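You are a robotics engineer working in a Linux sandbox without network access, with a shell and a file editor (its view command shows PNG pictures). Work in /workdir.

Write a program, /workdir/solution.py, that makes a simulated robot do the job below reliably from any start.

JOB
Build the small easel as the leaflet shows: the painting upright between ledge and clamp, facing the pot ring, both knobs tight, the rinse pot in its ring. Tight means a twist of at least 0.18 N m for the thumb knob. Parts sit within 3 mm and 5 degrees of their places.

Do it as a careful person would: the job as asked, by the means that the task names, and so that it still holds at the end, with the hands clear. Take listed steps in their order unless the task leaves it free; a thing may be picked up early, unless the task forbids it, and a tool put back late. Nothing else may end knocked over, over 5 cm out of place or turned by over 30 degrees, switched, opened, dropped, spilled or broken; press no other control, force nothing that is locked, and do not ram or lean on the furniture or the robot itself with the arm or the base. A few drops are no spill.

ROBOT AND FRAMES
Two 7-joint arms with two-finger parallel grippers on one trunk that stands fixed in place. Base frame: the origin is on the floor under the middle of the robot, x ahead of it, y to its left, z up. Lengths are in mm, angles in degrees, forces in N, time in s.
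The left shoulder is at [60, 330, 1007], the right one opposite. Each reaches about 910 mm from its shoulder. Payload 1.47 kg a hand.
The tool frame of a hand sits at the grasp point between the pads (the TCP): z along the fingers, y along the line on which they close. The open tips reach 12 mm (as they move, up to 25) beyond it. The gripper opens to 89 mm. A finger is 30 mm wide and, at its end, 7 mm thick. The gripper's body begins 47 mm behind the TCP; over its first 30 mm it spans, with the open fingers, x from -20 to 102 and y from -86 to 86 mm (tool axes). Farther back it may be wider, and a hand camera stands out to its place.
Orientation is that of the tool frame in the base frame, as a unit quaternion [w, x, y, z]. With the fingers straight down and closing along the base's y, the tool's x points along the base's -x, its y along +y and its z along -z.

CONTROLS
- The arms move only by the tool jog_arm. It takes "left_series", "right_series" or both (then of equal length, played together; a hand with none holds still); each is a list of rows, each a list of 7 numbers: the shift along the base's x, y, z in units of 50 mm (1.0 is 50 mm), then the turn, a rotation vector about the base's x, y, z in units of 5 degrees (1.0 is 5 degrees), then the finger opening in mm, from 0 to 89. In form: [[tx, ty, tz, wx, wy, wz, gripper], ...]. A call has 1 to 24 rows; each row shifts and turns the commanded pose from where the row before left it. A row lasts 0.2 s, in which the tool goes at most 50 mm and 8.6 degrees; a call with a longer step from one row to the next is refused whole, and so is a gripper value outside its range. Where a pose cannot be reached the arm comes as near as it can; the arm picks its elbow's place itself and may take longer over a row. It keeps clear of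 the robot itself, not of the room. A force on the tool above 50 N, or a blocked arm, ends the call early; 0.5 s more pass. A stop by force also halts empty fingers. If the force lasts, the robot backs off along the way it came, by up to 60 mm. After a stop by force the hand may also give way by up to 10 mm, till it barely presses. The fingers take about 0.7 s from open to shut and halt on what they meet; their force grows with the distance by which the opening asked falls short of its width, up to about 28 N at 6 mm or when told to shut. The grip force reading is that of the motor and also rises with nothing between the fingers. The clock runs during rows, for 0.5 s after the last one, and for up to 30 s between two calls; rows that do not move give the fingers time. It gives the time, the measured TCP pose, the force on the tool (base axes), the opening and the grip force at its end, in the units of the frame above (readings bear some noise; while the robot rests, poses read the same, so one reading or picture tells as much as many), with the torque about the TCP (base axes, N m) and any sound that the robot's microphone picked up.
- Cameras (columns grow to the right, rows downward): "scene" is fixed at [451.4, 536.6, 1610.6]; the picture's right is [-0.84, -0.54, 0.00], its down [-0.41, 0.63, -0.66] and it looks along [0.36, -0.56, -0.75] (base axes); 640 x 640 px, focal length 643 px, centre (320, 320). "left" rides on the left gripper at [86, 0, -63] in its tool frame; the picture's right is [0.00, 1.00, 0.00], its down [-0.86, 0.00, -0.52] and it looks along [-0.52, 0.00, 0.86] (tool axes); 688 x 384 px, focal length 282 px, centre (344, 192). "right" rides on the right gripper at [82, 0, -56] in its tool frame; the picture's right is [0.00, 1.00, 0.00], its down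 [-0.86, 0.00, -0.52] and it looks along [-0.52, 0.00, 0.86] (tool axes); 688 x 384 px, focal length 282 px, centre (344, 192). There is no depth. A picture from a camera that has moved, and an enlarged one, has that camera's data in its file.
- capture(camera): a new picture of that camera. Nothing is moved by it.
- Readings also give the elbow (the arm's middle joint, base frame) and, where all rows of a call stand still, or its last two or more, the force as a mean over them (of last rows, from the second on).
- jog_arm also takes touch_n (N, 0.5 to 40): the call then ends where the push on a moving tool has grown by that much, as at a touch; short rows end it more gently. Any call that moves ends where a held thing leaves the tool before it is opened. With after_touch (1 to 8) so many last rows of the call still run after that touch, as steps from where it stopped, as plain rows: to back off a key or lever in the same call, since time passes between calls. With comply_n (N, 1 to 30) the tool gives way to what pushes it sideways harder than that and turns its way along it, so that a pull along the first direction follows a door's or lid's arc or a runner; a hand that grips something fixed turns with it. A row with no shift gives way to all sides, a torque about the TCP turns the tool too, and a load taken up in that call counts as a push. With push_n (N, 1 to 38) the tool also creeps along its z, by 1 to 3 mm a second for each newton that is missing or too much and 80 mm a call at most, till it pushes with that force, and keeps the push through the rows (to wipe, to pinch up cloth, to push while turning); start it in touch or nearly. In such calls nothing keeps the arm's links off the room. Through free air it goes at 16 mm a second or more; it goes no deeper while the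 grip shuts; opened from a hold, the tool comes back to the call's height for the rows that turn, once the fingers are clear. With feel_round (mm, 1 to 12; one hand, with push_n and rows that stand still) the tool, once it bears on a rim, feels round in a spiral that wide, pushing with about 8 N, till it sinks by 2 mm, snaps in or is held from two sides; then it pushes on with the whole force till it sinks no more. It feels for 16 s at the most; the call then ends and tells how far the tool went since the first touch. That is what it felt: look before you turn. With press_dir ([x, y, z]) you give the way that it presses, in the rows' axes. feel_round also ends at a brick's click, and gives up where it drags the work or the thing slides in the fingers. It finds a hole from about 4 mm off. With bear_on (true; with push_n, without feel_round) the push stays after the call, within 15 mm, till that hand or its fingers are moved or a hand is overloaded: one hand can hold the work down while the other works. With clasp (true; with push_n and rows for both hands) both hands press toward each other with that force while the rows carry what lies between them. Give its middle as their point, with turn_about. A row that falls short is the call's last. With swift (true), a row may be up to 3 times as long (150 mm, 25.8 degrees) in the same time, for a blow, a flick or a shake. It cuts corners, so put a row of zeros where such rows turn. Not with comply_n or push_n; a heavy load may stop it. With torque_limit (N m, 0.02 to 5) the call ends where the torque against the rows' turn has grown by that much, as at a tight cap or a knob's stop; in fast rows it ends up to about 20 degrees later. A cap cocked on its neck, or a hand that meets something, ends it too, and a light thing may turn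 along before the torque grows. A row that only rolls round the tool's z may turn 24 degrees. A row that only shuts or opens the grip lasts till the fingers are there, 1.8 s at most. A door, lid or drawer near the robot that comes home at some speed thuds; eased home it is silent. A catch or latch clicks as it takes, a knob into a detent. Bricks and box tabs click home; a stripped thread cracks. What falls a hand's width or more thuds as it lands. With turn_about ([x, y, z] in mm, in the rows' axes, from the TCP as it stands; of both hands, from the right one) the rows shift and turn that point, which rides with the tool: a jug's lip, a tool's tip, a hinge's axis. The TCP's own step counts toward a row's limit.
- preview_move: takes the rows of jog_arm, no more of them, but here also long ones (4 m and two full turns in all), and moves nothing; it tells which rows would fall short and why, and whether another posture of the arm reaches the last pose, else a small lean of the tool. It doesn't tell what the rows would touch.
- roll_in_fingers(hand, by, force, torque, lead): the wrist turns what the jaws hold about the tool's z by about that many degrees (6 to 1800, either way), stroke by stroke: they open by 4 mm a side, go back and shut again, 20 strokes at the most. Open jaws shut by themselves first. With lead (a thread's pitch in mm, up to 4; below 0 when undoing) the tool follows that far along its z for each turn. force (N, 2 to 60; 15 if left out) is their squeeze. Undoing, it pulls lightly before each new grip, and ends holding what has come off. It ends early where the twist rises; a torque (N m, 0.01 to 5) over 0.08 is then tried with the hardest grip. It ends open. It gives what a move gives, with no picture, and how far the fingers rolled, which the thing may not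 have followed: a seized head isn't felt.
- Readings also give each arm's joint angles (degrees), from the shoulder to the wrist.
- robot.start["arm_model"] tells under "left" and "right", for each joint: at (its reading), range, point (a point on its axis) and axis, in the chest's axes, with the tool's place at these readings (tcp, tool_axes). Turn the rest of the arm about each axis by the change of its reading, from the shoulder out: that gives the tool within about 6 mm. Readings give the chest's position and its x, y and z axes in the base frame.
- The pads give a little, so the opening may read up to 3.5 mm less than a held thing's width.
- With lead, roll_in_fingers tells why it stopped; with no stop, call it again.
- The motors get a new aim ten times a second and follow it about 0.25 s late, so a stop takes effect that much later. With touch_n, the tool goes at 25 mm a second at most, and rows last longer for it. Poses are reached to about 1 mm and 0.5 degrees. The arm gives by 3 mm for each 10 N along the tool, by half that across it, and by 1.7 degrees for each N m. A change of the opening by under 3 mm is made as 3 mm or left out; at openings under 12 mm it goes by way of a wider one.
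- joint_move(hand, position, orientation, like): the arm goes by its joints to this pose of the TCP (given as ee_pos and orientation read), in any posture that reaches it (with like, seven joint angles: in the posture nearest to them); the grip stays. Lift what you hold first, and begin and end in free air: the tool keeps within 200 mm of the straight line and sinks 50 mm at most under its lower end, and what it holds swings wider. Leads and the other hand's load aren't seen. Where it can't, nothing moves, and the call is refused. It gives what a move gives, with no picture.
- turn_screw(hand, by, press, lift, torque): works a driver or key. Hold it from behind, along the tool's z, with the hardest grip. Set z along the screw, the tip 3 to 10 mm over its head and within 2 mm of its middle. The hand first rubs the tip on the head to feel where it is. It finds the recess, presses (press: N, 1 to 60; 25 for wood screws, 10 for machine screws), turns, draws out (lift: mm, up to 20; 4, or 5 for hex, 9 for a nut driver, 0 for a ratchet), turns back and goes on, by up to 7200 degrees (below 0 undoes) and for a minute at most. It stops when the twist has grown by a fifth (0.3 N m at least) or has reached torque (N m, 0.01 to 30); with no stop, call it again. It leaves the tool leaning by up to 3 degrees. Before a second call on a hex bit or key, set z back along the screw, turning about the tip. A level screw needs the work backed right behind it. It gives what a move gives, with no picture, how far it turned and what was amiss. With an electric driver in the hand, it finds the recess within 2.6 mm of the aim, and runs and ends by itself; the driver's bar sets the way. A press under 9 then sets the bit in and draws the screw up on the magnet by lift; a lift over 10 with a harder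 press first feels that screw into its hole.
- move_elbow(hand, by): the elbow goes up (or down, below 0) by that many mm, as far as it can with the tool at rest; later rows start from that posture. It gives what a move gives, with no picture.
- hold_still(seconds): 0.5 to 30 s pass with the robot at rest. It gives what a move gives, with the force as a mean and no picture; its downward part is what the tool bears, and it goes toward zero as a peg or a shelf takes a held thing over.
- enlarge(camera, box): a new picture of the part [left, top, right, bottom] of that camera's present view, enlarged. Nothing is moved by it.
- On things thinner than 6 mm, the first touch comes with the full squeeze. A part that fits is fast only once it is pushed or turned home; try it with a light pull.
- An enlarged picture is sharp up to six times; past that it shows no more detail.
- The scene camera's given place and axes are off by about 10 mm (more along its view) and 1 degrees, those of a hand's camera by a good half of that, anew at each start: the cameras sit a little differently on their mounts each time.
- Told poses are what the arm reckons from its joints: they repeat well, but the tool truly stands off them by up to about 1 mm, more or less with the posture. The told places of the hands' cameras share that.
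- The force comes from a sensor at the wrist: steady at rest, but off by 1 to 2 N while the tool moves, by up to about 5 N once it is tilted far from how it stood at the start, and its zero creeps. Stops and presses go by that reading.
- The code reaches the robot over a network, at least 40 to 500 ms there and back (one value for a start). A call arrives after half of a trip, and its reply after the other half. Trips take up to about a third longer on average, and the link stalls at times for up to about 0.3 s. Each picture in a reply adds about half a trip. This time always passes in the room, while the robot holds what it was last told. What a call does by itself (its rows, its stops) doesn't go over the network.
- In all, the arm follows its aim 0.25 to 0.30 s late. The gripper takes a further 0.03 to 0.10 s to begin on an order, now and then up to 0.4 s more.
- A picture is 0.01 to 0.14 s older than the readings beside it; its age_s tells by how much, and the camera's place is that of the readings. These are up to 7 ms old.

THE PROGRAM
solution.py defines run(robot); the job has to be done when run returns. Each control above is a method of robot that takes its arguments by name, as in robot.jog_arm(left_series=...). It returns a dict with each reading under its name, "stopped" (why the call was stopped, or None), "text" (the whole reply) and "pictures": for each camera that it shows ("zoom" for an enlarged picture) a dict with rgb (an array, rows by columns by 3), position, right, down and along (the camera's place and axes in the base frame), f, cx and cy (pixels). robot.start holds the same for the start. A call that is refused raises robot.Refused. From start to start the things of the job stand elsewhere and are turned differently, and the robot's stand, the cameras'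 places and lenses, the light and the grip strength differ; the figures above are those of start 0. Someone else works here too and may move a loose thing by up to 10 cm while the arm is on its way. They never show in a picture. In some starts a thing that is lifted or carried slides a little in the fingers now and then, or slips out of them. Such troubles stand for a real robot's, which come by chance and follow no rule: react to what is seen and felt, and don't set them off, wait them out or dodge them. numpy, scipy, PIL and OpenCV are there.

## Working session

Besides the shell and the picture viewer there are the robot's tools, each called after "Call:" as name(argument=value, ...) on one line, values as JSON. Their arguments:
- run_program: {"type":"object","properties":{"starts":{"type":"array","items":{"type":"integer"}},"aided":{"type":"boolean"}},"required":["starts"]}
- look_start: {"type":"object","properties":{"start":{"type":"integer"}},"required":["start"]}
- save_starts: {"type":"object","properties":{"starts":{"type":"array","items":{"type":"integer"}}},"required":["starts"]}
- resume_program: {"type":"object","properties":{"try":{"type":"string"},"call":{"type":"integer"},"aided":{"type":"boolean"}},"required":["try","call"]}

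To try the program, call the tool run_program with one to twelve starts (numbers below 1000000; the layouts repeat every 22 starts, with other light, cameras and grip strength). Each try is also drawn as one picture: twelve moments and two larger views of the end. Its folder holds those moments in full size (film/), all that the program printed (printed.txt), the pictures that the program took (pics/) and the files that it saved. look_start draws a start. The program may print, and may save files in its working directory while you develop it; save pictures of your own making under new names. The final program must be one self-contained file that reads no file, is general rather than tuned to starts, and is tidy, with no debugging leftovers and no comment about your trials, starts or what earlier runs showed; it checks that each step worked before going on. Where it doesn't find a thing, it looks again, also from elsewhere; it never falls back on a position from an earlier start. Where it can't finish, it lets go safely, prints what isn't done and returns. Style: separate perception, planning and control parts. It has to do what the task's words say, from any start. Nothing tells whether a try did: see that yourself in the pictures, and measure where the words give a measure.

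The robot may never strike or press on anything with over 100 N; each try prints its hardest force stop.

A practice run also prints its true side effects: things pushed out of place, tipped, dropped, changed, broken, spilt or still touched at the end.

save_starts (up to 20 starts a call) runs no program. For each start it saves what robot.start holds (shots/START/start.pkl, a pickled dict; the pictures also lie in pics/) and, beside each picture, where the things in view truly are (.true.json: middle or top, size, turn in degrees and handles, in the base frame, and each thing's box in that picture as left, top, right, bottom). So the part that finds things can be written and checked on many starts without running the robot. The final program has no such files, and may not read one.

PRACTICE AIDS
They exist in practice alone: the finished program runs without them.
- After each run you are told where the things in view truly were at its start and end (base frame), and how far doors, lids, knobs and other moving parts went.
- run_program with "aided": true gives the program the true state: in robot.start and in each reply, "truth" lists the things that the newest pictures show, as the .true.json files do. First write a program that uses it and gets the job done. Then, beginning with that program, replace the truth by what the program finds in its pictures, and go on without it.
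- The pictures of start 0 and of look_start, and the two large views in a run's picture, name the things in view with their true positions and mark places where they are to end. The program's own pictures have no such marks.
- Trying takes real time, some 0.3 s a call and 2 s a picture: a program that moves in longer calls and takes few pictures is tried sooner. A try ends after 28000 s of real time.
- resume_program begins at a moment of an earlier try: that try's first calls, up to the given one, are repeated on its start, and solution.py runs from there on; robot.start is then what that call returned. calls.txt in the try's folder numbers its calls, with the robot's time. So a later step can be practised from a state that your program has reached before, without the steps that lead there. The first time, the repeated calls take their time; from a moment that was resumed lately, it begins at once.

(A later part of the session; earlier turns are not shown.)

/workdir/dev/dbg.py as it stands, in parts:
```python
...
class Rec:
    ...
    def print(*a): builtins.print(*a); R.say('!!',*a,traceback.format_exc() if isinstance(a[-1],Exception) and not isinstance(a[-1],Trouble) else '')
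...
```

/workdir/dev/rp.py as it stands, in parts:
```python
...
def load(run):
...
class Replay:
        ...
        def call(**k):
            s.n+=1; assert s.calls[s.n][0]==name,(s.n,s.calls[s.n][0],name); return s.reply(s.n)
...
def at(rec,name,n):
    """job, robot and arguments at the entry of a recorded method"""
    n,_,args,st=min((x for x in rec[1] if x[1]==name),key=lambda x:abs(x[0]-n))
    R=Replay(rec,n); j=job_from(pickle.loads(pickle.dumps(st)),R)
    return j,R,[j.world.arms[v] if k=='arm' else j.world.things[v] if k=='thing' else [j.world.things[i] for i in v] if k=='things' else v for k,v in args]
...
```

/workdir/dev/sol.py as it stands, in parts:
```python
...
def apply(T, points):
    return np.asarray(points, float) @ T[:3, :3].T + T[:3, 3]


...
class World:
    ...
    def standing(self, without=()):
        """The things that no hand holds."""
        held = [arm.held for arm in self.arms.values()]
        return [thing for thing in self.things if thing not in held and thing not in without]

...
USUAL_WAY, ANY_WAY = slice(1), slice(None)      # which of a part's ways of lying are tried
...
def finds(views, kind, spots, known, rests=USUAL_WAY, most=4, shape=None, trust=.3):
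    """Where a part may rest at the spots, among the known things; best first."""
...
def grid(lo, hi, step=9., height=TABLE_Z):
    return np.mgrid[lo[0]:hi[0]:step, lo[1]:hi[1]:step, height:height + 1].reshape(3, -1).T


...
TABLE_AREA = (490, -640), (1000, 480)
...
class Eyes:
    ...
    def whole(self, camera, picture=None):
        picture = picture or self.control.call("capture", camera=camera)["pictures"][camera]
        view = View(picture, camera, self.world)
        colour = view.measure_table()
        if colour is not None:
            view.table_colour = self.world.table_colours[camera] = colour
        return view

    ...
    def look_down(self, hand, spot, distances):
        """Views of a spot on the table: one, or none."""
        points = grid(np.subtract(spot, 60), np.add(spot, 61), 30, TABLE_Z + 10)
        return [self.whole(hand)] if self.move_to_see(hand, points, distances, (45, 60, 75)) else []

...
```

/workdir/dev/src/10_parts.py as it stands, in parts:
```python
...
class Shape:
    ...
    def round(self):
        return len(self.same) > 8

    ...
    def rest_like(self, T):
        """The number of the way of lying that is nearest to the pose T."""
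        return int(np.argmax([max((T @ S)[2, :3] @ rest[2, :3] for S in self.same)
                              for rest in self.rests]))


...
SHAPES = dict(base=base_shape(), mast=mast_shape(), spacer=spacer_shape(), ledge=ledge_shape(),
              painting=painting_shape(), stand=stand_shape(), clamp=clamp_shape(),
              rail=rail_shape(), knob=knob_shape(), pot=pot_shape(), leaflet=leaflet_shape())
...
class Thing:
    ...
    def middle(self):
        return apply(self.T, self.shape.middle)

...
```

```bash
cd /workdir/dev; export OMP_NUM_THREADS=1 OPENBLAS_NUM_THREADS=1; cat src/60_eyes.py; sed -n 262,335p ../runs/039_start102/log.txt | cut -c1-200
```

```text
# ======================================================================================
# Looking: takes the pictures and keeps the world's things where they show them
# ======================================================================================
TABLE_AREA = (490, -640), (1000, 480)
# How far the parts that do not keep to their seats may shift and turn, in their own axes.
PLAY = dict(mast=(0, 0, 0, .3, .3, 1), painting=(2.5, 1.5, 0, 1.5, 0, 1), clamp=(.7, .7, .2, 5, 0, 1))


class Eyes:
    """Knows from where to look, and what to make of the views."""

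    def __init__(self, control):
        self.control, self.world, self.planner = control, control.world, control.planner
        self.first_pictures = control.robot.start["pictures"]
        self.used = {hand: [] for hand in HANDS}    # camera poses that were looked from
        self.base_lost = False

    def whole(self, camera, picture=None):
        picture = picture or self.control.call("capture", camera=camera)["pictures"][camera]
        view = View(picture, camera, self.world)
        colour = view.measure_table()
        if colour is not None:
            view.table_colour = self.world.table_colours[camera] = colour
        return view

    def close_up(self, camera, point, size):
        """An enlarged view round a point, about `size` mm high."""
        picture, arm = self.first_pictures[camera], self.world.arms.get(camera)
        C = arm.T @ arm.lens if arm else camera_pose(picture) @ self.world.lens_errors[camera]
        local, full = apply(inv(C), point), np.array(np.shape(picture["rgb"])[1::-1])
        share = size * picture["f"] / max(local[2], 1) / full[1]
        if share > .9:
            return self.whole(camera)
        half = full / 2 * max(share, 1 / 6)
        middle = np.clip(local[:2] / local[2] * picture["f"] + full / 2, half, full - half)
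        corners = np.r_[middle - half, middle + half].round().astype(int).tolist()
        reply = self.control.call("enlarge", camera=camera, box=corners)
        return View(reply["pictures"]["zoom"], camera, self.world)

    def move_to_see(self, hand, points, distances, elevations, without=()):
        """Brings a hand's camera where it sees the points from a new side; tells whether it could."""
        arm, target = self.world.arms[hand], points.mean(0)
        boxes, balls = self.world.solids(without), self.world.arms[OTHER[hand]].balls()
        steepness = np.sin(np.radians(np.median(elevations)))

        def worth(C):
            novelty = min([apart(C, E)[1] + apart(C, E)[0] / 8 for E in self.used[hand][-4:]] + [60])
            return (novelty / 20 - 4 * abs(unit(C[:3, 3] - target)[2] - steepness)
                    - 4 * hidden(points, C[:3, 3], boxes, balls).mean())
        q = self.planner.lookout(arm, target, worth, distances, balls + [0, 0, 0, 20], elevations)
        if q is None or not self.control.travel(arm, q):
            return False
        self.used[hand].append(arm.T @ arm.lens)
        return True

    def look_down(self, hand, spot, distances):
        """Views of a spot on the table: one, or none."""
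        points = grid(np.subtract(spot, 60), np.add(spot, 61), 30, TABLE_Z + 10)
        return [self.whole(hand)] if self.move_to_see(hand, points, distances, (45, 60, 75)) else []

    def look_about(self, point):
        """Views of the table under a point, from both hands and from the scene camera."""
        spot = np.clip(point[:2], np.add(TABLE_AREA[0], 60), (820, 330))
        views = [view for hand in HANDS for view in self.look_down(hand, spot, (330, 420, 520))]
        return views + [self.close_up("scene", np.r_[spot, TABLE_Z], 500)]

    def look_at(self, things, poses):
        """Views of parts on the easel that may have any of the poses."""
        points = np.vstack([apply(T, some(thing.shape.balls[:, :3], 8)) for thing, T in zip(things, poses)])
        middle, span = points.mean(0), max(norm(np.ptp(points, axis=0)) * 1.2, 160)
        views = [self.close_up(hand, middle, span) for hand in HANDS
                 if self.move_to_see(hand, points, (320, 390), (20, 35, 50), things)]
        return views + [self.close_up("scene", middle, span + 200)]

    def look_round(self, aside):
        """A scene view with the arms in the posture `aside`; views of the table's middle, and its halves."""
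        for arm in self.world.arms.values():
            self.control.travel(arm, aside)
        scene, middle, halves = self.whole("scene"), [], []
        spots = dict(left=[(680, 230), (620, 180)], right=[(740, -400), (660, -380)])
        halves += self.look_down("right", spots["right"][0], (380, 440))
        for hand, spot in (("left", spots["left"][0]), ("right", spots["right"][1])):
            for distance in (300, 370, 330):
                middle += self.look_down(hand, (690, -100), (distance,))
            halves += self.look_down(hand, spot, (380, 440))
        halves += self.look_down("left", spots["left"][1], (380, 440))
        return scene, middle, halves

    def survey(self):
        """Finds how the cameras sit and where everything lies."""
        world = self.world
        at_start = {camera: self.whole(camera, picture) for camera, picture in self.first_pictures.items()}
        for arm in world.arms.values():
            self.control.grip(arm, 15)
        for aside in (PARKED, REST, PARKED):
            scene, middle, halves = self.look_round(aside)
            base = calibrate(world, [at_start["scene"], scene, *middle])
            if base:
                break
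        else:
            raise Trouble("the base is not to be seen")
        every = [*at_start.values(), scene, *halves, *middle]
        views = [at_start["scene"], scene, *halves, *middle[::3]]
        for view in every:
            view.settle(world)
        world.things, base.place = [base], 0
        world.table_edge = find_table_edge([view for view in every if view.table_colour is not None])
        for _ in range(2):
            if not world.all("leaflet"):
                world.things += search(views, ["leaflet"], grid((780, -100), (1200, 400), 16), world.things)
            if world.missing():
                self.add_missing(views, grid(*TABLE_AREA))
                recalibrate(world, every)
        self.find_missing()
        world.unseen = []

    def add_missing(self, views, spots, rests=USUAL_WAY):
        """Searches the views for the parts that are not yet found."""
        for kinds in self.world.missing():
            for thing in search(views, kinds, spots, self.world.things, rests):
                self.world.things.append(thing)
                if thing.kind == "painting":
                    self.find_front(thing, views)
                    if not self.world.all("stand"):
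                        self.world.things.append(Thing("stand", thing.T @ shift(z=-STAND_FOOT)))

    def find_missing(self, near=None):
        """Looks again, from new sides, for the parts that are not found: first near a given point."""
        if near is not None and self.world.missing():
            spots = grid(np.maximum(near[:2] - 200, TABLE_AREA[0]), np.maximum(near[:2], TABLE_AREA[0]) + 200)
            self.add_missing(self.look_about(near), spots, ANY_WAY)
        for x in (620, 780):
            if self.world.missing():
                views = []
                for hand, y in (("left", 260), ("right", -420), ("left", 20), ("right", -200)):
                    views += self.look_down(hand, (x, y), (380, 460))
                views.append(self.whole("scene"))
                self.add_missing(views, grid(*TABLE_AREA), ANY_WAY)

    def relocate(self, thing, views, radius):
        """Sets a standing thing to its best match within the radius; tells whether there is one."""
        along = self.world.going_with(thing)
        known = [] if thing.kind == "base" else self.world.standing(without=along)
        built = thing.kind == "base" and len(along) > 1
        whole = as_one(thing, along, [view.T[:3, 3] for view in views]) if built else thing
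        rests = ANY_WAY if thing.propped or whole.shape.rest_like(thing.T) else USUAL_WAY
        spots = grid(whole.middle - radius, whole.middle + radius + 1, 6 if radius < 60 else 9)
        options = [judge(views, on_table(whole, 4, 4), self.world.solids(without=along))]
        options += finds(views, thing.kind, spots, known, rests, 3, whole.shape, .7 if built else .3)
        best = max(options, key=lambda find: find.weight + .03 * (find is options[0]))
        if best.quality < FOUND:
            return False
        T = min((best.thing.T @ S for S in thing.shape.same), key=lambda T: apart(T, thing.T)[1])
        if thing.shape.round:
            T = frame(T[:3, 3], thing.T[:3, 1], T[:3, 2])
        change = T @ inv(thing.T)
        for other in along:
            other.T = change @ other.T
        if thing.kind == "painting":
            self.find_front(thing, views)
        return True

    def find_base(self, views):
        """Follows the base to where the views show it; if they do not, it counts as lost."""
        self.base_lost = not any(self.relocate(self.world.one("base"), views, radius)
                                 for radius in (30, 130, 260))
        if self.base_lost:
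            raise Trouble("the base is not where it was")

    def refresh(self, views, without=()):
        """Checks that the things in view still stand where they did, and follows those that do not."""
        for thing in self.world.standing(without):
            if thing.kind == "base" or not (thing.mounted or thing.kind in ("stand", "leaflet")):
                find = judge(views, on_table(thing, 3, 3), self.world.solids(without=[thing]))
                if find.share > .35 and find.quality < .3:
                    self.relocate(thing, views, 130)

    def before_pick(self, arm, thing):
        """Finds exactly where the part under a hand lies."""
        views = [self.whole(arm.name), self.whole("scene")]
        self.refresh(views, without=[thing])
        if thing.kind == "base":
            self.find_base(views)
        elif not (self.relocate(thing, views, 30) or self.relocate(thing, views, 130)):
            self.world.things.remove(thing)
            raise Trouble(f"the {thing.kind} is not where it was")
        if thing.kind == "mast":
            self.find_stud(thing, views[:1])

    def find_front(self, painting, views):
        """Turns the belief about the painting round if the views show its picture on the other side."""
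        if faces_wrong_way(views, painting, self.world.solids(without=[painting])):
            painting.T = painting.T @ turn(Z, 180)

    def find_stud(self, mast, views):
        """Turns the belief about a mast round if the views show the stud at its other end."""
        views = views + [self.close_up("scene", apply(mast.T, Z * z), 120) for z in (0, MAST_WOOD)]
        shares = []
        for T in (mast.T, mast.T @ END_FOR_END):
            model = Model(Thing("mast", T), (Freedom(.7, .7, 1, 0, 0, 0), T))
            model.shape = STUD
            fit(views, [model], self.world.solids(), (1.5, 1))
            shares.append((model.support * model.seen + .4 * 15) / (model.seen + 15))
        if shares[1] > shares[0] + .12:
            mast.T = mast.T @ END_FOR_END

    def between_fingers(self, arm, thing):
        """Whether a part is still there now that the hand has come down on it."""
        model = on_table(thing, 2, 2)
        fit([self.whole(arm.name)], [model], self.world.solids(without=[thing]), (2, 1.2))
        return model.support > .3 or model.seen < 15

    def views_of(self, point, size, arm):
        """Views of a point by the easel: from the working arm, the other arm and the scene camera."""
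        base = self.world.one("base")
        span = norm(point - base.middle) + 260
        return [self.whole(arm.name), self.close_up(OTHER[arm.name], point, size),
                self.close_up("scene", (point + base.middle) / 2, span)]

    def easel_models(self):
        """Models of the mounted parts; they slide together, lean together, and each has its play."""
        base = self.world.one("base")
        slide = Freedom(3, 3, .8, .1, .1, 1), pose(base.middle)
        lean = Freedom(0, 0, 0, .3, .3, .5), base.T @ MAST_FRAME
        models = [Model(base, slide)]
        for thing in self.world.things:
            if thing.mounted and thing is not base:
                pivot = Z * 17 if thing.kind == "mast" else thing.shape.middle
                play = Freedom(*PLAY.get(thing.kind, (.9, .9, .5, 1, 1, 1.5))), thing.T @ pose(pivot)
                on_masts = thing.kind not in ("pot", "spacer", "ledge")
                models.append(Model(thing, play, *[lean] * on_masts, slide))
        return models

    def fit_easel(self, views, extra=()):
        """Fits the easel, and further models, to the views; gives the models with the base first."""
        screens = self.world.solids(without=[thing for thing in self.world.things if thing.mounted]
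                                    + [model.thing for model in extra])
        for _ in range(2):
            for view in views[1:]:
                view.links = [(Freedom(.6, .6, .6, .06, .06, .06), view.first)]
            base, *parts = self.easel_models()
            fit(views, [base, *parts, *extra], screens)
            for model in parts:
                if model.thing.kind not in PLAY:
                    del model.links[0]
            if base.support > .45 or base.seen < 40:
                return [base, *parts, *extra]
            self.find_base(views)
        raise Trouble("the easel is not seen well")

    def after_slide(self, thing, shape, views, F, sizes):
        """The pose that best suits a part which may have slid and turned about the frame F."""
        screens = self.world.solids(without=[thing])
        samples = [some(shape.edges[in_sight(view, shape, thing.T, screens)], 160) for view in views]
        poses, scores = climb(lambda poses, slack: edge_match(views, samples, poses, slack),
                              np.repeat(thing.T[None], 8, 0), F[:3, :3], apply(inv(thing.T), F[:3, 3]),
                              sizes, 5, 40)
        return poses[scores.argmax()]

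    def before_placing(self, arm, point):
        """Finds exactly how a hand holds its part, and how the easel stands; tells whether it is seen."""
        thing = arm.held
        shape = SQUEEZED_PAINTING if thing.kind == "painting" else thing.shape
        views = self.views_of(point, 170 if shape.radius < 60 or thing.kind == "mast" else 260, arm)
        small = shape.radius < 30       # such a part shows little of itself between the fingers
        swivel = .3 if small else 3
        fits = []
        slid = self.after_slide(thing, shape, views, arm.T @ shift(z=15), (7, 0, 7, 0, 0 if small else 9, 0))
        for T in (thing.T, slid):
            model = Model(thing, (Freedom(3, .4, 3, min(swivel, .6), swivel, .6), arm.T))
            model.first, model.shape = T, shape
            fits.append(self.fit_easel(views, [model]))
        models = fits[1] if fits[1][-1].support > fits[0][-1].support + .03 else fits[0]
        for model in models[:-1]:
            model.thing.T = model.T
        if models[-1].support < (.25 if small else FOUND) and models[-1].seen > 25:
            return False
        thing.T = models[-1].T
        if thing.kind == "mast":
            self.find_stud(thing, views[:2])
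        if thing.kind == "painting":
            self.find_front(thing, views)
        arm.in_hand = inv(arm.T) @ thing.T
        return True

    def examine(self, views, things):
        """Finds how the easel stands; gives those of the things that are in view and yet not seen."""
        for thing in things:
            if thing.kind == "painting":
                thing.T = self.after_slide(thing, thing.shape, views, thing.T, (4, 0, 0, 0, 0, 0))
        models = self.fit_easel(views)
        for model in models:
            model.thing.T = model.T
        return [model.thing for model in models
                if model.thing in things and model.support < .35 and model.seen > 40]

    def after_placing(self, arm, thing):
        """Finds how a part that a hand has just left sits; tells whether it is seen there."""
        views = self.views_of(thing.middle, max(120, 2.4 * thing.shape.radius), arm)
        return not self.examine(views, [thing])

    def inspect(self, things):
        """Takes a good look at mounted parts; gives those that are not in their places."""
        return self.examine(self.look_at(things, [thing.T for thing in things]), things)

    def find_on_easel(self, kind, number):
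        """Looks for a lost part in its seat, or caught on the way down to it."""
        seat = seat_for(self.world, kind, number)
        thing, screens = Thing(kind, seat.T), self.world.solids()
        poses = moved(seat.T, np.outer(np.arange(0, norm(seat.way[-1]) - 8, 4), seat.up))
        views = self.look_at([thing] * 2, poses[[0, -1]])
        options = []
        for T, tip in itertools.product(poses, (0, -4, 4, -8, 8) if kind in BRIDGES else (0,)):
            play = Freedom(1.5, 1.5, 2, 4, 4, 2), pose(apply(T, thing.shape.middle))
            options.append(judge(views, Model(Thing(kind, T @ turn(Y, tip)), play), screens))
        best = max(options, key=lambda find: find.quality)
        if best.quality > .55:
            thing.place = number
            if norm(best.thing.middle - thing.middle) > 5:
                thing.T = best.thing.T
            self.world.things.append(thing)
  192 jog_a l (1, [0.0, 0.0, 0.0, 0.0, 0.0, 0.0, 74.0])   t=352 p [784.7, 100.1, 770.5] F [-0.3, 0.2, -0.1] g 73.6  
  193 jog_a l (5, [0.0, 0.0, 55.0, 0.0, 0.0, 0.0, 74.0])   t=354 p [784.4, 100.1, 825.7] F [-0.4, 0.1, -0.1] g 73.6  
!! Trouble: forgotten on purpose 
== recover ledge 0 call 193 t=354
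  194 joint l [ -45.    2.   33.  126.   80.   86. -128.] dq3 t=358 p [528.2, 193.6, 1062.5] F [0.0, 0.6, -0.5] g 73.6  
  195 enlarge left
  196 joint r [-26. -14.  -5. 136.  73.  81. -80.] dq1 t=362 p [493.9, -333.4, 1077.7] F [-0.2, 0.1, 0.1] g 42.0  
  197 enlarge right
  198 enlarge scene
# find_on_easel ledge 0 None cpu 5.4
== find_missing None call 198 t=362
  199 joint l [ -56.   -8.   17.  121.   50.   86. -148.] dq3 t=370 p [475.0, 424.6, 1052.7] F [-0.4, 0.4, -0.3] g 73.6  
  200 capture left
  201 joint r [-17. -31.  -4. 131.  61.  65. -55.] dq1 t=372 p [490.4, -316.3, 1182.9] F [0.2, -0.1, 0.0] g 42.0  
  202 joint r [ 10. -30.  15. 144. -48.  48.  57.] dq1 t=375 p [474.7, -252.0, 1058.0] F [-0.1, -0.2, -0.1] g 42.0  
  203 capture right
  204 joint l [  -8.   32.    5.   78.   36.   83. -113.] dq0 t=378 p [649.1, 232.8, 980.1] F [-0.6, 0.2, -0.2] g 73.6  
  205 capture left
  206 joint r [  5.  -3.  51. 112. -38.  79. 107.] dq1 t=380 p [419.5, -32.8, 1053.7] F [0.3, -0.1, -0.2] g 42.0  
  207 capture right
  208 capture scene
# find_missing [] cpu 54.1
#> found ledge [792.8  99.  750.9] err [ 0.8 -1.   3.9] yaw 173.8/-6.0 tilt 0.1/172 rest 0 propped False
  209 capture scene
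#> truth canvas ledge [792.0, 100.0, 747.0] tilt 172;
== mount ledge 0 call 209 t=380
!! Trouble: the ledge cannot be reached 
== recover ledge 0 call 209 t=380
== find_missing None call 209 t=380
# find_missing [] cpu 0.0
== mount ledge 0 call 209 t=380
# next_move left [792.8  99.  750.9] cost 3.3 table True hook None toolz [0.38, -0.04, -0.92] -> [-0.12, 0.36, -0.92] cpu 0.6
  210 joint l [19. 53. -1. 69. -7. 36. 17.] dq0 t=418 p [783.9, 98.9, 822.3] F [-0.5, 0.1, -0.1] g 73.6  
  211 jog_a l (1, [0.0, 0.0, 0.0, 0.0, 0.0, 0.0, 74.0])   t=419 p [784.1, 99.1, 822.6] F [-0.7, 0.2, 0.2] g 73.6  
  212 capture left
  213 capture scene
# before_pick ledge [792.2  98.4 751. ] err [ 0.2 -1.6  4. ] yaw 173.9/-6.0 tilt 0.1/172 cpu 1.0
  214 jog_a l (4, [-0.8, -0.8, -54.4, 0.0, -0.1, 0.4, 74.0]) touch_n=8   t=423 p [782.8, 98.7, 768.7] F [-0.1, 0.1, -0.1] g 73.6  
  215 capture left
# between_fingers True led:0.74/83 cpu 0.0
  216 jog_a l (1, [0.0, 0.0, 0.0, 0.0, 0.0, 0.0, 0.0])   t=425 p [782.7, 98.6, 769.9] F [1.1, 0.8, 2.0] g 53.5  
  217 jog_a l (6, [0.6, -0.3, 53.3, -0.2, 0.0, -0.2, 0.0])   t=427 p [783.4, 98.7, 821.2] F [-0.4, 0.1, -1.3] g 53.5  
  218 joint r [-10. -20.  -0. 125.   0.  50.  -0.] dq2 t=430 p [525.5, -411.7, 1095.5] F [0.2, 0.0, 0.0] g 42.0  
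  219 joint l [ 33.  37. -12.  86. -18.  54.  85.] dq1 t=433 p [678.8, 135.6, 871.6] F [-0.3, 0.0, -1.0] g 53.5  
  220 joint l [ 36.  35. -16.  94.  -9.  67. 135.] dq1 t=435 p [573.7, 171.2, 822.9] F [0.0, 0.2, -1.1] g 53.5  
  221 jog_a l (3, [0.7, -0.6, -24.7, -0.3, -0.0, -0.0, 0.0])   t=436 p [574.9, 170.7, 797.9] F [-0.1, -0.2, -1.1] g 53.5  
  222 jog_a l (2, [-0.5, -0.1, -37.7, 0.2, -0.0, 0.0, 0.0]) touch_n=6.0   t=438 p [575.2, 171.4, 770.2] F [0.2, -0.2, 0.0] g 53.2 STOP stopped in row 2 (left hand): the force on the tool changed by as
# lower height 1.9 lateral [-0.3  0.8] cpu 0.0
  223 jog_a l (1, [0.0, 0.0, 0.0, 0.0, 0.0, 0.0, 74.0])   t=440 p [574.5, 170.3, 770.1] F [-0.4, 0.0, 0.1] g 73.6  
  224 jog_a l (5, [0.0, 0.0, 55.0, 0.0, 0.0, 0.0, 74.0])   t=442 p [573.9, 170.7, 825.1] F [-0.1, 0.3, -0.4] g 73.6  
== mount ledge 0 call 224 t=442
# next_move left [572.  180.  750.5] cost 2.2 table True hook None toolz [0.0, -0.0, -1.0] -> [0.0, 0.0, -1.0] cpu 2.0
  225 joint l [ 16.  23.   1. 113.  -0.  45. -55.] dq1 t=448 p [571.7, 179.4, 820.4] F [-0.4, 0.2, -0.1] g 73.6  
  226 jog_a l (1, [0.0, 0.0, 0.0, 0.0, 0.0, 0.0, 74.0])   t=449 p [571.6, 179.4, 820.4] F [-0.4, 0.1, 0.0] g 73.6  
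  227 capture left
  228 capture scene
# before_pick ledge [573.1 178.3 750.4] err [1.1 0.3 3.4] yaw -70.7/109.0 tilt 0.0/172 cpu 1.0
  229 jog_a l (4, [1.1, -1.8, -55.1, -0.3, -0.1, 0.8, 74.0]) touch_n=8   t=454 p [572.7, 177.9, 765.3] F [-0.3, 0.2, 0.1] g 73.6  
  230 capture left
# between_fingers True led:0.66/106 cpu 0.0
  231 jog_a l (1, [0.0, 0.0, 0.0, 0.0, 0.0, 0.0, 0.0])   t=456 p [572.6, 177.7, 765.6] F [-0.5, 0.0, 1.1] g 53.5  
  232 jog_a l (6, [0.1, -0.1, 54.7, 0.4, -0.1, 0.3, 0.0])   t=458 p [572.7, 178.1, 820.1] F [-0.3, 0.1, -1.4] g 53.5  
  233 joint l [ 19.  20. -14. 117.   7.  43.  87.] dq2 t=462 p [571.7, 279.4, 820.5] F [-0.3, -0.2, -1.2] g 53.5  
  234 jog_a l (3, [0.1, -0.5, -25.1, 0.5, 0.0, -0.1, 0.0])   t=463 p [571.4, 279.1, 795.0] F [-0.1, 0.1, -1.0] g 53.5  
  235 jog_a l (2, [0.4, -0.2, -37.6, -0.1, 0.1, 0.1, 0.0]) touch_n=6.0   t=465 p [572.5, 279.0, 765.6] F [-0.3, 0.2, -0.2] g 53.5 STOP stopped in row 2 (left hand): the force on the tool changed by as
# lower height 0.2 lateral [ 0.2 -0.8] cpu 0.0
  236 jog_a l (1, [0.0, 0.0, 0.0, 0.0, 0.0, 0.0, 74.0])   t=467 p [572.1, 278.1, 765.5] F [-0.3, 0.2, -0.2] g 73.6  
  237 jog_a l (5, [0.0, 0.0, 55.0, 0.0, 0.0, 0.0, 74.0])   t=468 p [572.1, 278.9, 820.3] F [-0.3, 0.2, -0.2] g 73.6  
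== mount ledge 0 call 237 t=468
# next_move left [572.  280.  750.5] cost 5.4 table False hook None toolz [0.02, 0.38, -0.92] -> [0.42, 0.0, -0.91] cpu 0.3
  238 joint r [ -8. -20.  -2. 118.  -1.  57.   1.] dq0 t=470 p [525.5, -411.8, 1135.1] F [0.0, -0.1, -0.2] g 42.0  
  239 joint r [-30.  46.  23.  72.  62. 104. -70.] dq1 t=472 p [640.8, -234.4, 1054.3] F [-0.2, -0.1, 0.4] g 42.0  
  240 joint l [ 25.  27.  -2. 107. -24.  57. -55.] dq1 t=476 p [566.5, 191.1, 822.9] F [-0.1, 0.1, -0.3] g 73.6  
  241 jog_a l (1, [0.0, 0.0, 0.0, 0.0, 0.0, 0.0, 74.0])   t=477 p [566.4, 191.2, 822.8] F [-0.2, 0.0, 0.0] g 73.6  
```

```bash
cd /workdir/dev; export OMP_NUM_THREADS=1 OPENBLAS_NUM_THREADS=1; cat > t62.py <<'E'
from rp import *
rec=load('039_start102')
def show(tag,fs): print(tag,' | '.join('rest%d w%.2f q%.2f s%.2f %s'%(f.thing.shape.rest_like(f.thing.T),*f[:3],f.thing.middle.round(1)) for f in fs[:4]),flush=True)
print([apply(r,SHAPES['ledge'].middle)[2]+740 for r in SHAPES['ledge'].rests])
for n in (211,226,241):
    j,R,a=at(rec,'before_pick',n); W,e=j.world,j.eyes; arm,thing=a
    vs=[e.whole(arm.name),e.whole('scene')]
    show(n,finds(vs,'ledge',grid(thing.middle-30,thing.middle+31,6),W.standing(without=[thing]),ANY_WAY,3))
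j,R,a=at(rec,'find_missing',198); W,e=j.world,j.eyes
def move(*a):
    while rec[0][R.n+1][0]=='joint_move': j.control.call('joint_move')
    return rec[0][R.n+1][0]=='capture' and rec[0][R.n+1][1]['camera']==a[0]
e.move_to_see=move
vs=[]
for hand in ('left','right','left','right'): vs+=e.look_down(hand,(600,0),(380,))
vs.append(e.whole('scene'))
show('search',finds(vs,'ledge',grid(*TABLE_AREA),W.things,ANY_WAY))
E
time python3 t62.py
```

```text
[np.float64(750.5), np.float64(747.2606119079932), np.float64(766.0), np.float64(766.0), np.float64(850.0), np.float64(850.0)]
211 rest1 w0.17 q0.53 s0.88 [791.9  99.9 747.6] | rest0 w0.04 q0.34 s1.04 [792.2  98.4 750.7] | rest3 w-0.05 q0.27 s0.71 [807.1  77.9 766.1] | rest1 w-0.06 q0.27 s0.86 [811.5  97.7 747.4]
226 rest1 w0.02 q0.39 s0.38 [571.9 177.5 747.5] | rest0 w-0.02 q0.26 s0.46 [573.1 178.3 750.4] | rest5 w-0.02 q0.09 s0.08 [602.6 212.6 850. ] | rest2 w-0.02 q0.19 s0.13 [597.5 156.6 766. ]
241 rest1 w0.11 q0.51 s0.67 [573.2 279.3 747.4] | rest0 w0.04 q0.34 s0.78 [571.9 282.7 750.4] | rest4 w-0.02 q0.11 s0.10 [604.7 242.1 850. ] | rest0 w-0.02 q0.27 s0.79 [571.4 272.5 750.4]
search rest1 w0.88 q0.74 s2.21 [791.9 100.2 747.2] | rest0 w0.70 q0.57 s2.58 [792.8  99.  750.9] | rest0 w0.16 q0.36 s2.57 [793.  101.6 750.8] | rest1 w-0.01 q0.34 s2.32 [837.7  95.4 747.3]
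real	1m4.456s
user	1m0.202s
sys	0m2.097s
```

```bash
cd /workdir/dev; export OMP_NUM_THREADS=1 OPENBLAS_NUM_THREADS=1; (timeout 400 python3 t49.py 034_start87 035_start78 > /tmp/t49.txt 2>&1 &) ; (flip=1 timeout 400 python3 f2.py 0 1 2 3 4 5 > /tmp/f2.txt 2>&1 &); cat src/00_head.py src/20_robot.py src/25_world.py
```

```text
"""Builds the small easel: masts, spacers, ledge, painting, clamp, head rail, knobs, rinse pot.

Sections: geometry and part models, robot model, perception, planning, control, the job.
Lengths are in mm, angles in degrees, and a pose is a 4 x 4 matrix in the robot's base frame.
"""
import itertools
from collections import namedtuple

import cv2
import numpy as np
from scipy.sparse.csgraph import dijkstra
from scipy.spatial.transform import Rotation


class Trouble(Exception):
    """A step did not go as planned; it may be tried again."""


# ======================================================================================
# Geometry
# ======================================================================================
X, Y, Z = np.eye(3)
inv, norm = np.linalg.inv, np.linalg.norm


def unit(v):
    v = np.asarray(v, float)
    return v / np.maximum(norm(v, axis=-1, keepdims=True), 1e-12)


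def pose(p=(0, 0, 0), R=np.eye(3)):
    T = np.eye(4)
    T[:3, :3], T[:3, 3] = R, p
    return T


def shift(x=0., y=0., z=0.):
    return pose((x, y, z))


def twist(v):
    """Pose from a shift and a rotation vector."""
    return pose(v[:3], Rotation.from_rotvec(np.radians(v[3:6])).as_matrix())


def turn(axis, angle):
    return twist(np.r_[0, 0, 0, unit(axis) * angle])


def apply(T, points):
    return np.asarray(points, float) @ T[:3, :3].T + T[:3, 3]


def frame(p, y, z):
    """Pose at p with the given z axis and its y axis as near to y as can be."""
    z = unit(z)
    x = unit(np.cross(y, z))
    return pose(p, np.array([x, np.cross(z, x), z]).T)


def step_between(A, B):
    """Shift and rotation vector, in base axes, that lead from pose A to pose B."""
    spin = Rotation.from_matrix(B[:3, :3] @ A[:3, :3].T).as_rotvec()
    return np.r_[B[:3, 3] - A[:3, 3], np.degrees(spin)]


def apart(A, B):
    """Distance and angle between two poses."""
    d = step_between(A, B)
    return norm(d[:3]), norm(d[3:])


def blend(A, B, t):
    d = step_between(A, B) * t
    return pose(A[:3, 3] + d[:3], twist(d)[:3, :3] @ A[:3, :3])


def heading(angle):
    return np.array([np.cos(np.radians(angle)), np.sin(np.radians(angle)), 0.])


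def yaw_of(v):
    return np.degrees(np.arctan2(v[1], v[0]))


def box(lo, hi, T=np.eye(4)):
    """A box as its middle pose and half sizes."""
    lo, hi = np.asarray(lo, float), np.asarray(hi, float)
    return T @ pose((lo + hi) / 2), np.abs(hi - lo) / 2


def corners_of(T, half):
    return apply(T, half * list(itertools.product((-1, 1), repeat=3)))


def box_distances(points, boxes):
    """Signed distances of points (..., 3) from each of the boxes: (..., boxes)."""
    R = np.concatenate([T[:3, :3] for T, _ in boxes], axis=1)
    offset = np.concatenate([T[:3, 3] @ T[:3, :3] for T, _ in boxes])
    d = np.abs(points @ R - offset) - np.concatenate([half for _, half in boxes])
    a, b, c = d[..., 0::3], d[..., 1::3], d[..., 2::3]
    outside = np.sqrt(np.maximum(a, 0) ** 2 + np.maximum(b, 0) ** 2 + np.maximum(c, 0) ** 2)
    return outside + np.minimum(np.maximum(np.maximum(a, b), c), 0)


def hidden(points, eye, boxes, balls=()):
    """Which of the points (n, 3) have a box or a ball between themselves and the eye."""
    rays = eye - points
    covered = np.zeros(len(points), bool)
    if len(boxes):
        R = np.concatenate([T[:3, :3] for T, _ in boxes], axis=1)
        start = points @ R - np.concatenate([T[:3, 3] @ T[:3, :3] for T, _ in boxes])
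        half, pace = np.concatenate([half for _, half in boxes]) - .4, rays @ R + 1e-9
        ends = np.array([(-half - start) / pace, (half - start) / pace])
        ends = ends.reshape(2, len(points), len(boxes), 3)
        enters, leaves = ends.min(0).max(-1), ends.max(0).min(-1)
        covered |= (np.maximum(enters, 0) < np.minimum(leaves, 1)).any(1)
    if len(balls):
        to_ball, away = balls[:, :3] - eye, -unit(rays)
        along = away @ to_ball.T
        covered |= (((to_ball ** 2).sum(1) - along ** 2 < balls[:, 3] ** 2) & (along > 0)
                    & (along < norm(rays, axis=1)[:, None])).any(1)
    return covered


def fill_with_balls(boxes, largest=14.):
    """Balls (x, y, z, radius) that roughly fill the boxes."""
    balls = []
    for T, half in boxes:
        r = np.clip(half.min(), 4., largest)
        spans = [np.linspace(-max(h - r, 0), max(h - r, 0), int(np.ceil(max(h - r, 0) / r)) + 1)
                 for h in half]
        centres = apply(T, list(itertools.product(*spans)))
        balls.append(np.c_[centres, np.full(len(centres), r)])
    return np.concatenate(balls)


def carried(T, balls):
    """Balls moved by one pose or by a stack of poses."""
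    centres = balls[:, :3] @ np.swapaxes(T[..., :3, :3], -1, -2) + T[..., None, :3, 3]
    return np.concatenate([centres, np.broadcast_to(balls[:, 3:], centres.shape[:-1] + (1,))], -1)


def moved(T, v):
    """Poses (..., 4, 4) shifted by vectors (..., 3) in base axes."""
    T = T + np.zeros(np.shape(v)[:-1] + (4, 4))
    T[..., :3, 3] += v
    return T


def clearance(balls, boxes):
    """The least gap between balls (..., n, 4) and the boxes."""
    centres = balls[..., :3].reshape(-1, 3)
    lo, hi = centres.min(0, initial=1e4), centres.max(0, initial=-1e4)
    near = [(T, half) for T, half in boxes
            if norm(np.clip(T[:3, 3], lo, hi) - T[:3, 3]) < norm(half) + 150] or boxes[:1]
    return (box_distances(balls[..., :3], near).min(-1) - balls[..., 3]).min(-1)


def gap_between(balls, others):
    """The least gap between balls (..., n, 4) and other balls (m, 4)."""
    a, b = balls[..., :3], others[:, :3]
    square = (a * a).sum(-1)[..., None] - 2 * a @ b.T + (b * b).sum(-1)
    return (np.sqrt(np.maximum(square, 0)) - balls[..., 3:] - others[:, 3]).min((-1, -2))


# ======================================================================================
# Robot model: kinematics and the room that an arm takes up
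# ======================================================================================
HANDS = ("left", "right")
OTHER = dict(left="right", right="left")
JOINT_LOW = np.array([-175, -116, -175, -3, -175, -42, -175.])
JOINT_HIGH = np.array([175, 118, 175, 181, 175, 178, 175.])
EASY_LOW = np.array([-100, -42, -90, 40, -150, -70, -150.])      # postures that are preferred
EASY_HIGH = np.array([100, 85, 90, 145, 150, 105, 150.])
LINKS = np.array([[0, 0, 0], [0, 0, 293], [52.5, 0, 0], [-77.5, 0, 342.5], [0, 0, 0],
                  [-76, 0, 97], [0, 0, 149.8]])
LINK_BALLS = np.array([     # joint, place in its frame, radius; the links bow to one side
    [1, 0, 0, 0, 70], [1, 0, 30, 100, 70], [1, 0, 0, 215, 68], [3, 0, -15, 0, 66], [3, 0, 75, 0, 54],
    [3, -25, 85, 55, 42], [3, -55, 65, 115, 42], [3, -77, -5, 105, 52], [3, -77, 10, 160, 52],
    [4, 0, 0, -135, 52], [4, 0, 50, -90, 38], [4, 0, 70, -45, 34], [4, 0, 50, 0, 50],
    [5, 0, -22, 0, 54], [5, -60, 0, 0, 52]])
TOOL_AXES = np.diag([-1., -1, 1])
FULL_GAP = 89.


def about(axis, radians):
    """Rotation matrices about the y (1) or z (2) axis."""
    i, j = (axis + 1) % 3, (axis + 2) % 3
    R = np.zeros(np.shape(radians) + (3, 3))
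    R[..., i, i] = R[..., j, j] = np.cos(radians)
    R[..., j, i] = np.sin(radians)
    R[..., i, j] = -R[..., j, i]
    R[..., axis, axis] = 1
    return R


def finger_tip(gap):
    """How far the finger tips reach beyond the TCP at this opening."""
    return np.sqrt(55. ** 2 - (gap / 2 - 9) ** 2) - 30


def finger_boxes(gap):
    tip, y = finger_tip(gap), gap / 2
    return [box((-x, side * y0, z0), (x, side * y1, z1)) for side in (-1, 1)
            for x, y0, y1, z0, z1 in ((16, y, y + 7, tip - 42, tip),
                                      (10, y + 7, y + 14, tip - 42, tip - 9),
                                      (16, y + 2, y + 24, -55, tip - 40),
                                      (8, y + 20, max(y + 44, 60), -85, tip - 50))]


class Arm:
    """One arm with its hand and camera: its model and its last known state."""

    def __init__(self, name, model, chest, lens):
        self.name = name
        self.shoulder = np.add(chest, model["point"][0])
        self.sense = np.sign(model["axis"][0][2])    # the arms are mirror images
        self.told_lens = lens       # camera pose in the tool frame, as told
        self.lens_error = np.eye(4)
        self.joint_errors = np.zeros(7)     # how far the joints truly stand off their readings
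        self.told = None            # the joint angles and the tool pose as last read
        self.q = self.T = self.force = None
        self.gap = FULL_GAP
        self.held = self.in_hand = self.held_gap = None     # a thing, its pose in the tool frame

    @property
    def lens(self):
        return self.told_lens @ self.lens_error

    def drift(self, readings):
        """The move that takes the hand from its told pose to its true one at these joint readings."""
        told, true = self.forward(np.array([readings, readings + self.joint_errors]))[0]
        return true @ inv(told)

    def stand_at(self, readings, told_pose):
        self.told = readings, told_pose
        self.q, self.T = readings + self.joint_errors, self.drift(readings) @ told_pose

    def lost_hold(self):
        """Whether the fingers have shut past the width of what they held."""
        return self.held is not None and self.gap < self.held_gap - 4

    def forward(self, q):
        """Tool poses, and the joints' points and frames, for joint angles (..., 7)."""
        q = np.radians(q)
        R, p = np.eye(3), np.broadcast_to(self.shoulder, q.shape[:-1] + (3,))
        points, frames = [], []
        for j in range(7):
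            R = R @ (about(1, q[..., j]) if j % 2 else about(2, self.sense * q[..., j]))
            points.append(p)
            frames.append(R)
            p = p + R @ LINKS[j]
        T = np.zeros(q.shape[:-1] + (4, 4))
        T[..., :3, :3], T[..., :3, 3], T[..., 3, 3] = R @ TOOL_AXES, p, 1
        return T, np.stack(points, -2), np.stack(frames, -3)

    def joint_axes(self, frames):
        """The joints' axes (..., 7, 3) from their frames."""
        return np.where(np.arange(7)[:, None] % 2, frames[..., 1], self.sense * frames[..., 2])

    def inverse(self, T):
        """Postures that reach the tool pose T, one set for each angle of the last joint."""
        q7 = np.radians(np.arange(-170, 171, 2.5))
        R6 = T[:3, :3] @ TOOL_AXES @ about(2, -self.sense * q7)
        reach = T[:3, 3] - R6 @ (LINKS[5] + LINKS[6]) - self.shoulder
        upper, fore = LINKS[1] + LINKS[2], LINKS[3]
        bend = ((reach ** 2).sum(1) - upper @ upper - fore @ fore) / (2 * norm(upper) * norm(fore))
        ok = np.abs(bend) < 1
        q7, R6, reach = q7[ok], R6[ok], reach[ok]
        q4 = np.arccos(bend[ok]) + np.arctan2(upper[0], upper[2]) - np.arctan2(fore[0], fore[2])
        in6 = np.einsum("nij,ni->nj", R6, reach)
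        lean = (about(1, -q4) @ upper + fore)[:, 2] / np.hypot(in6[:, 0], in6[:, 2])
        found = []
        for wrist, shoulder in itertools.product((1, -1), repeat=2):
            q6 = np.arctan2(-in6[:, 0], in6[:, 2]) + wrist * np.arccos(np.clip(lean, -1, 1))
            R5 = R6 @ about(1, -q6)
            in5 = np.einsum("nij,ni->nj", R5, reach)
            q5 = np.arctan2(in5[:, 1], -in5[:, 0])
            R3 = R5 @ about(2, -q5) @ about(1, -q4)
            q1 = np.arctan2(shoulder * R3[:, 1, 2], shoulder * R3[:, 0, 2])
            q2 = shoulder * np.arccos(np.clip(R3[:, 2, 2], -1, 1))
            q3 = np.arctan2(shoulder * R3[:, 2, 1], -shoulder * R3[:, 2, 0])
            s = self.sense
            q = np.degrees(np.stack([s * q1, q2, s * q3, q4, s * q5, q6, q7], 1))
            q[:, 5] = (q[:, 5] + 180) % 360 - 180
            found.append(q[(np.abs(lean) <= 1) & ((q > JOINT_LOW) & (q < JOINT_HIGH)).all(1)])
        return np.concatenate(found)

    def follow(self, q, goal, rounds=4):
        """Moves postures (n, 7) by the least change to a nearby pose; also tells which arrive."""
        for k in range(rounds + 1):
            T, points, frames = self.forward(q)
            D = goal[:3, :3] @ T[:, :3, :3].transpose(0, 2, 1)
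            spin = (D - D.transpose(0, 2, 1))[:, (2, 0, 1), (1, 2, 0)] / 2
            error = np.c_[(goal[:3, 3] - T[:, :3, 3]) / 300, spin]
            if k == rounds:
                return q, norm(error, axis=1) < .004
            axes = self.joint_axes(frames)
            J = np.concatenate([np.cross(axes, T[:, None, :3, 3] - points) / 300, axes], 2)
            gain = np.linalg.solve(J.transpose(0, 2, 1) @ J + 1e-3 * np.eye(6), error[..., None])
            q = q + np.degrees(J @ gain)[..., 0]

    def hand_balls(self, gap):
        """Balls (x, y, z, radius) that cover the hand, in the tool frame."""
        tip, y = finger_tip(gap), gap / 2
        balls = []
        for s in (-1, 1):
            balls += [(x, s * (y + 3.5), tip - z, 3.5)
                      for x in (-12.5, -4, 4, 12.5) for z in (3.5, 12, 22, 34)]
            balls += [(x, s * (y + 8), tip - z, 6) for x in (-5, 5) for z in (15, 26)]
            balls += [(0, s * (y + 14), tip - 46, 16), (0, s * (y + 28), tip - 62, 14),
                      (0, s * max(y + 30, 46), -68, 13), (0, s * 26, -70, 25),
                      (0, s * 20, -98, 31), (0, s * 12, -130, 39), (0, s * 12, -168, 42)]
            balls += [(13 * s, v, -57, 10) for v in (-40, -20, 0, 20, 40)]
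            balls += [(-42, 7 * s, z, 14) for z in (-94, -112)]
        camera = apply(self.lens, (0, 0, -20))
        balls += [(*camera, 22), (0, 0, -205, 46), (0, 0, -240, 52)]
        balls += [(*(camera + t * (np.array([35, 0, -125]) - camera)), 9) for t in (.4, .6, .8)]
        return np.array(balls, float)

    def link_balls(self, q):
        """Balls (..., n, 4) that cover the arm from the shoulder to the wrist."""
        _, points, frames = self.forward(q)
        joint, offset = LINK_BALLS[:, 0].astype(int), LINK_BALLS[:, 1:4] * [1, -self.sense, 1]
        centres = points[..., joint, :] + (frames[..., joint, :, :] @ offset[..., None])[..., 0]
        radii = np.broadcast_to(LINK_BALLS[:, 4:], centres.shape[:-1] + (1,))
        return np.concatenate([centres, radii], -1)

    def load_balls(self):
        """The hand and what it holds, in the tool frame."""
        hand = self.hand_balls(self.gap)
        return np.vstack([hand, carried(self.in_hand, self.held.shape.balls)]) if self.held else hand

    def balls(self):
        """The arm, its hand and what it holds, where they now are."""
        return np.vstack([self.link_balls(self.q), carried(self.T, self.load_balls())])


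class World:
    """What the program believes about the arms, the table and the things on it."""

    def __init__(self, arms):
        self.arms = arms
        self.things = []
        self.table_edge = 480.
        self.unseen = [box((470, -700, TABLE_Z), (1500, 600, TABLE_Z + 150)),
                       box((790, -700, TABLE_Z), (1500, 600, TABLE_Z + 300))]
        self.lens_errors = {camera: np.eye(4) for camera in HANDS + ("scene",)}
        self.table_colours = {}

    def all(self, kind):
        return [thing for thing in self.things if thing.kind == kind]

    def one(self, kind):
        return self.all(kind)[0]

    def seated(self, kind, number):
        return next((thing for thing in self.all(kind) if thing.place == number), None)

    def standing(self, without=()):
        """The things that no hand holds."""
        held = [arm.held for arm in self.arms.values()]
        return [thing for thing in self.things if thing not in held and thing not in without]

    def going_with(self, thing):
        """A thing and those that move along when it is pushed."""
        if thing.kind == "base":
            return [other for other in self.things if other.mounted or other is thing]
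        stands = self.all("stand") if thing.kind == "painting" else []
        return [thing] + [stand for stand in stands if norm(stand.middle - thing.middle) < 80]

    def carry(self, thing, T):
        """Gives a thing a new pose; the base takes along what is mounted on it."""
        change = T @ inv(thing.T)
        for other in self.going_with(thing) if thing.kind == "base" else []:
            other.T = change @ other.T
        thing.T = T

    def missing(self):
        """The kinds of the kit's parts that are not found, in the kit's groups."""
        groups = [[kind for k, kind in enumerate(kinds) if kinds[:k + 1].count(kind) > len(self.all(kind))]
                  for kinds in KIT]
        return [kinds for kinds in groups if kinds]

    def boxes(self, without=()):
        """Boxes round all that a hand has to keep off."""
        table = box((self.table_edge - 15, -1000, TABLE_Z - 300), (1500, 1000, TABLE_Z))
        trunk = box((-250, -420, 0), (150, 420, 980))
        bounds = [box((-250, -1000, 0), (1500, -670, 2000)), box((400, 650, 0), (1500, 1000, 1100))]
        things = [b for thing in self.standing(without) for b in thing.boxes()]
        return [table, trunk] + bounds + self.unseen + things

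    def solids(self, without=()):
        """Boxes that can hide a thing from a camera."""
        return [(thing.T @ B, half) for thing in self.things if thing not in without
                for B, half in thing.shape.solids]

    def robot_screens(self, camera):
        """Boxes and balls for the parts of the robot that can block a camera's view."""
        boxes, balls = [], []
        for arm in self.arms.values():
            boxes += [(arm.T @ B, half + 1) for B, half in finger_boxes(arm.gap)]
            body = arm.hand_balls(arm.gap)
            body = body[(body[:, 2] < -50) & ((body[:, 0] < 30) | (arm.name != camera))]
            balls += [carried(arm.T, body), arm.link_balls(arm.q) + [0, 0, 0, 12]]
        return boxes, np.vstack(balls)
```

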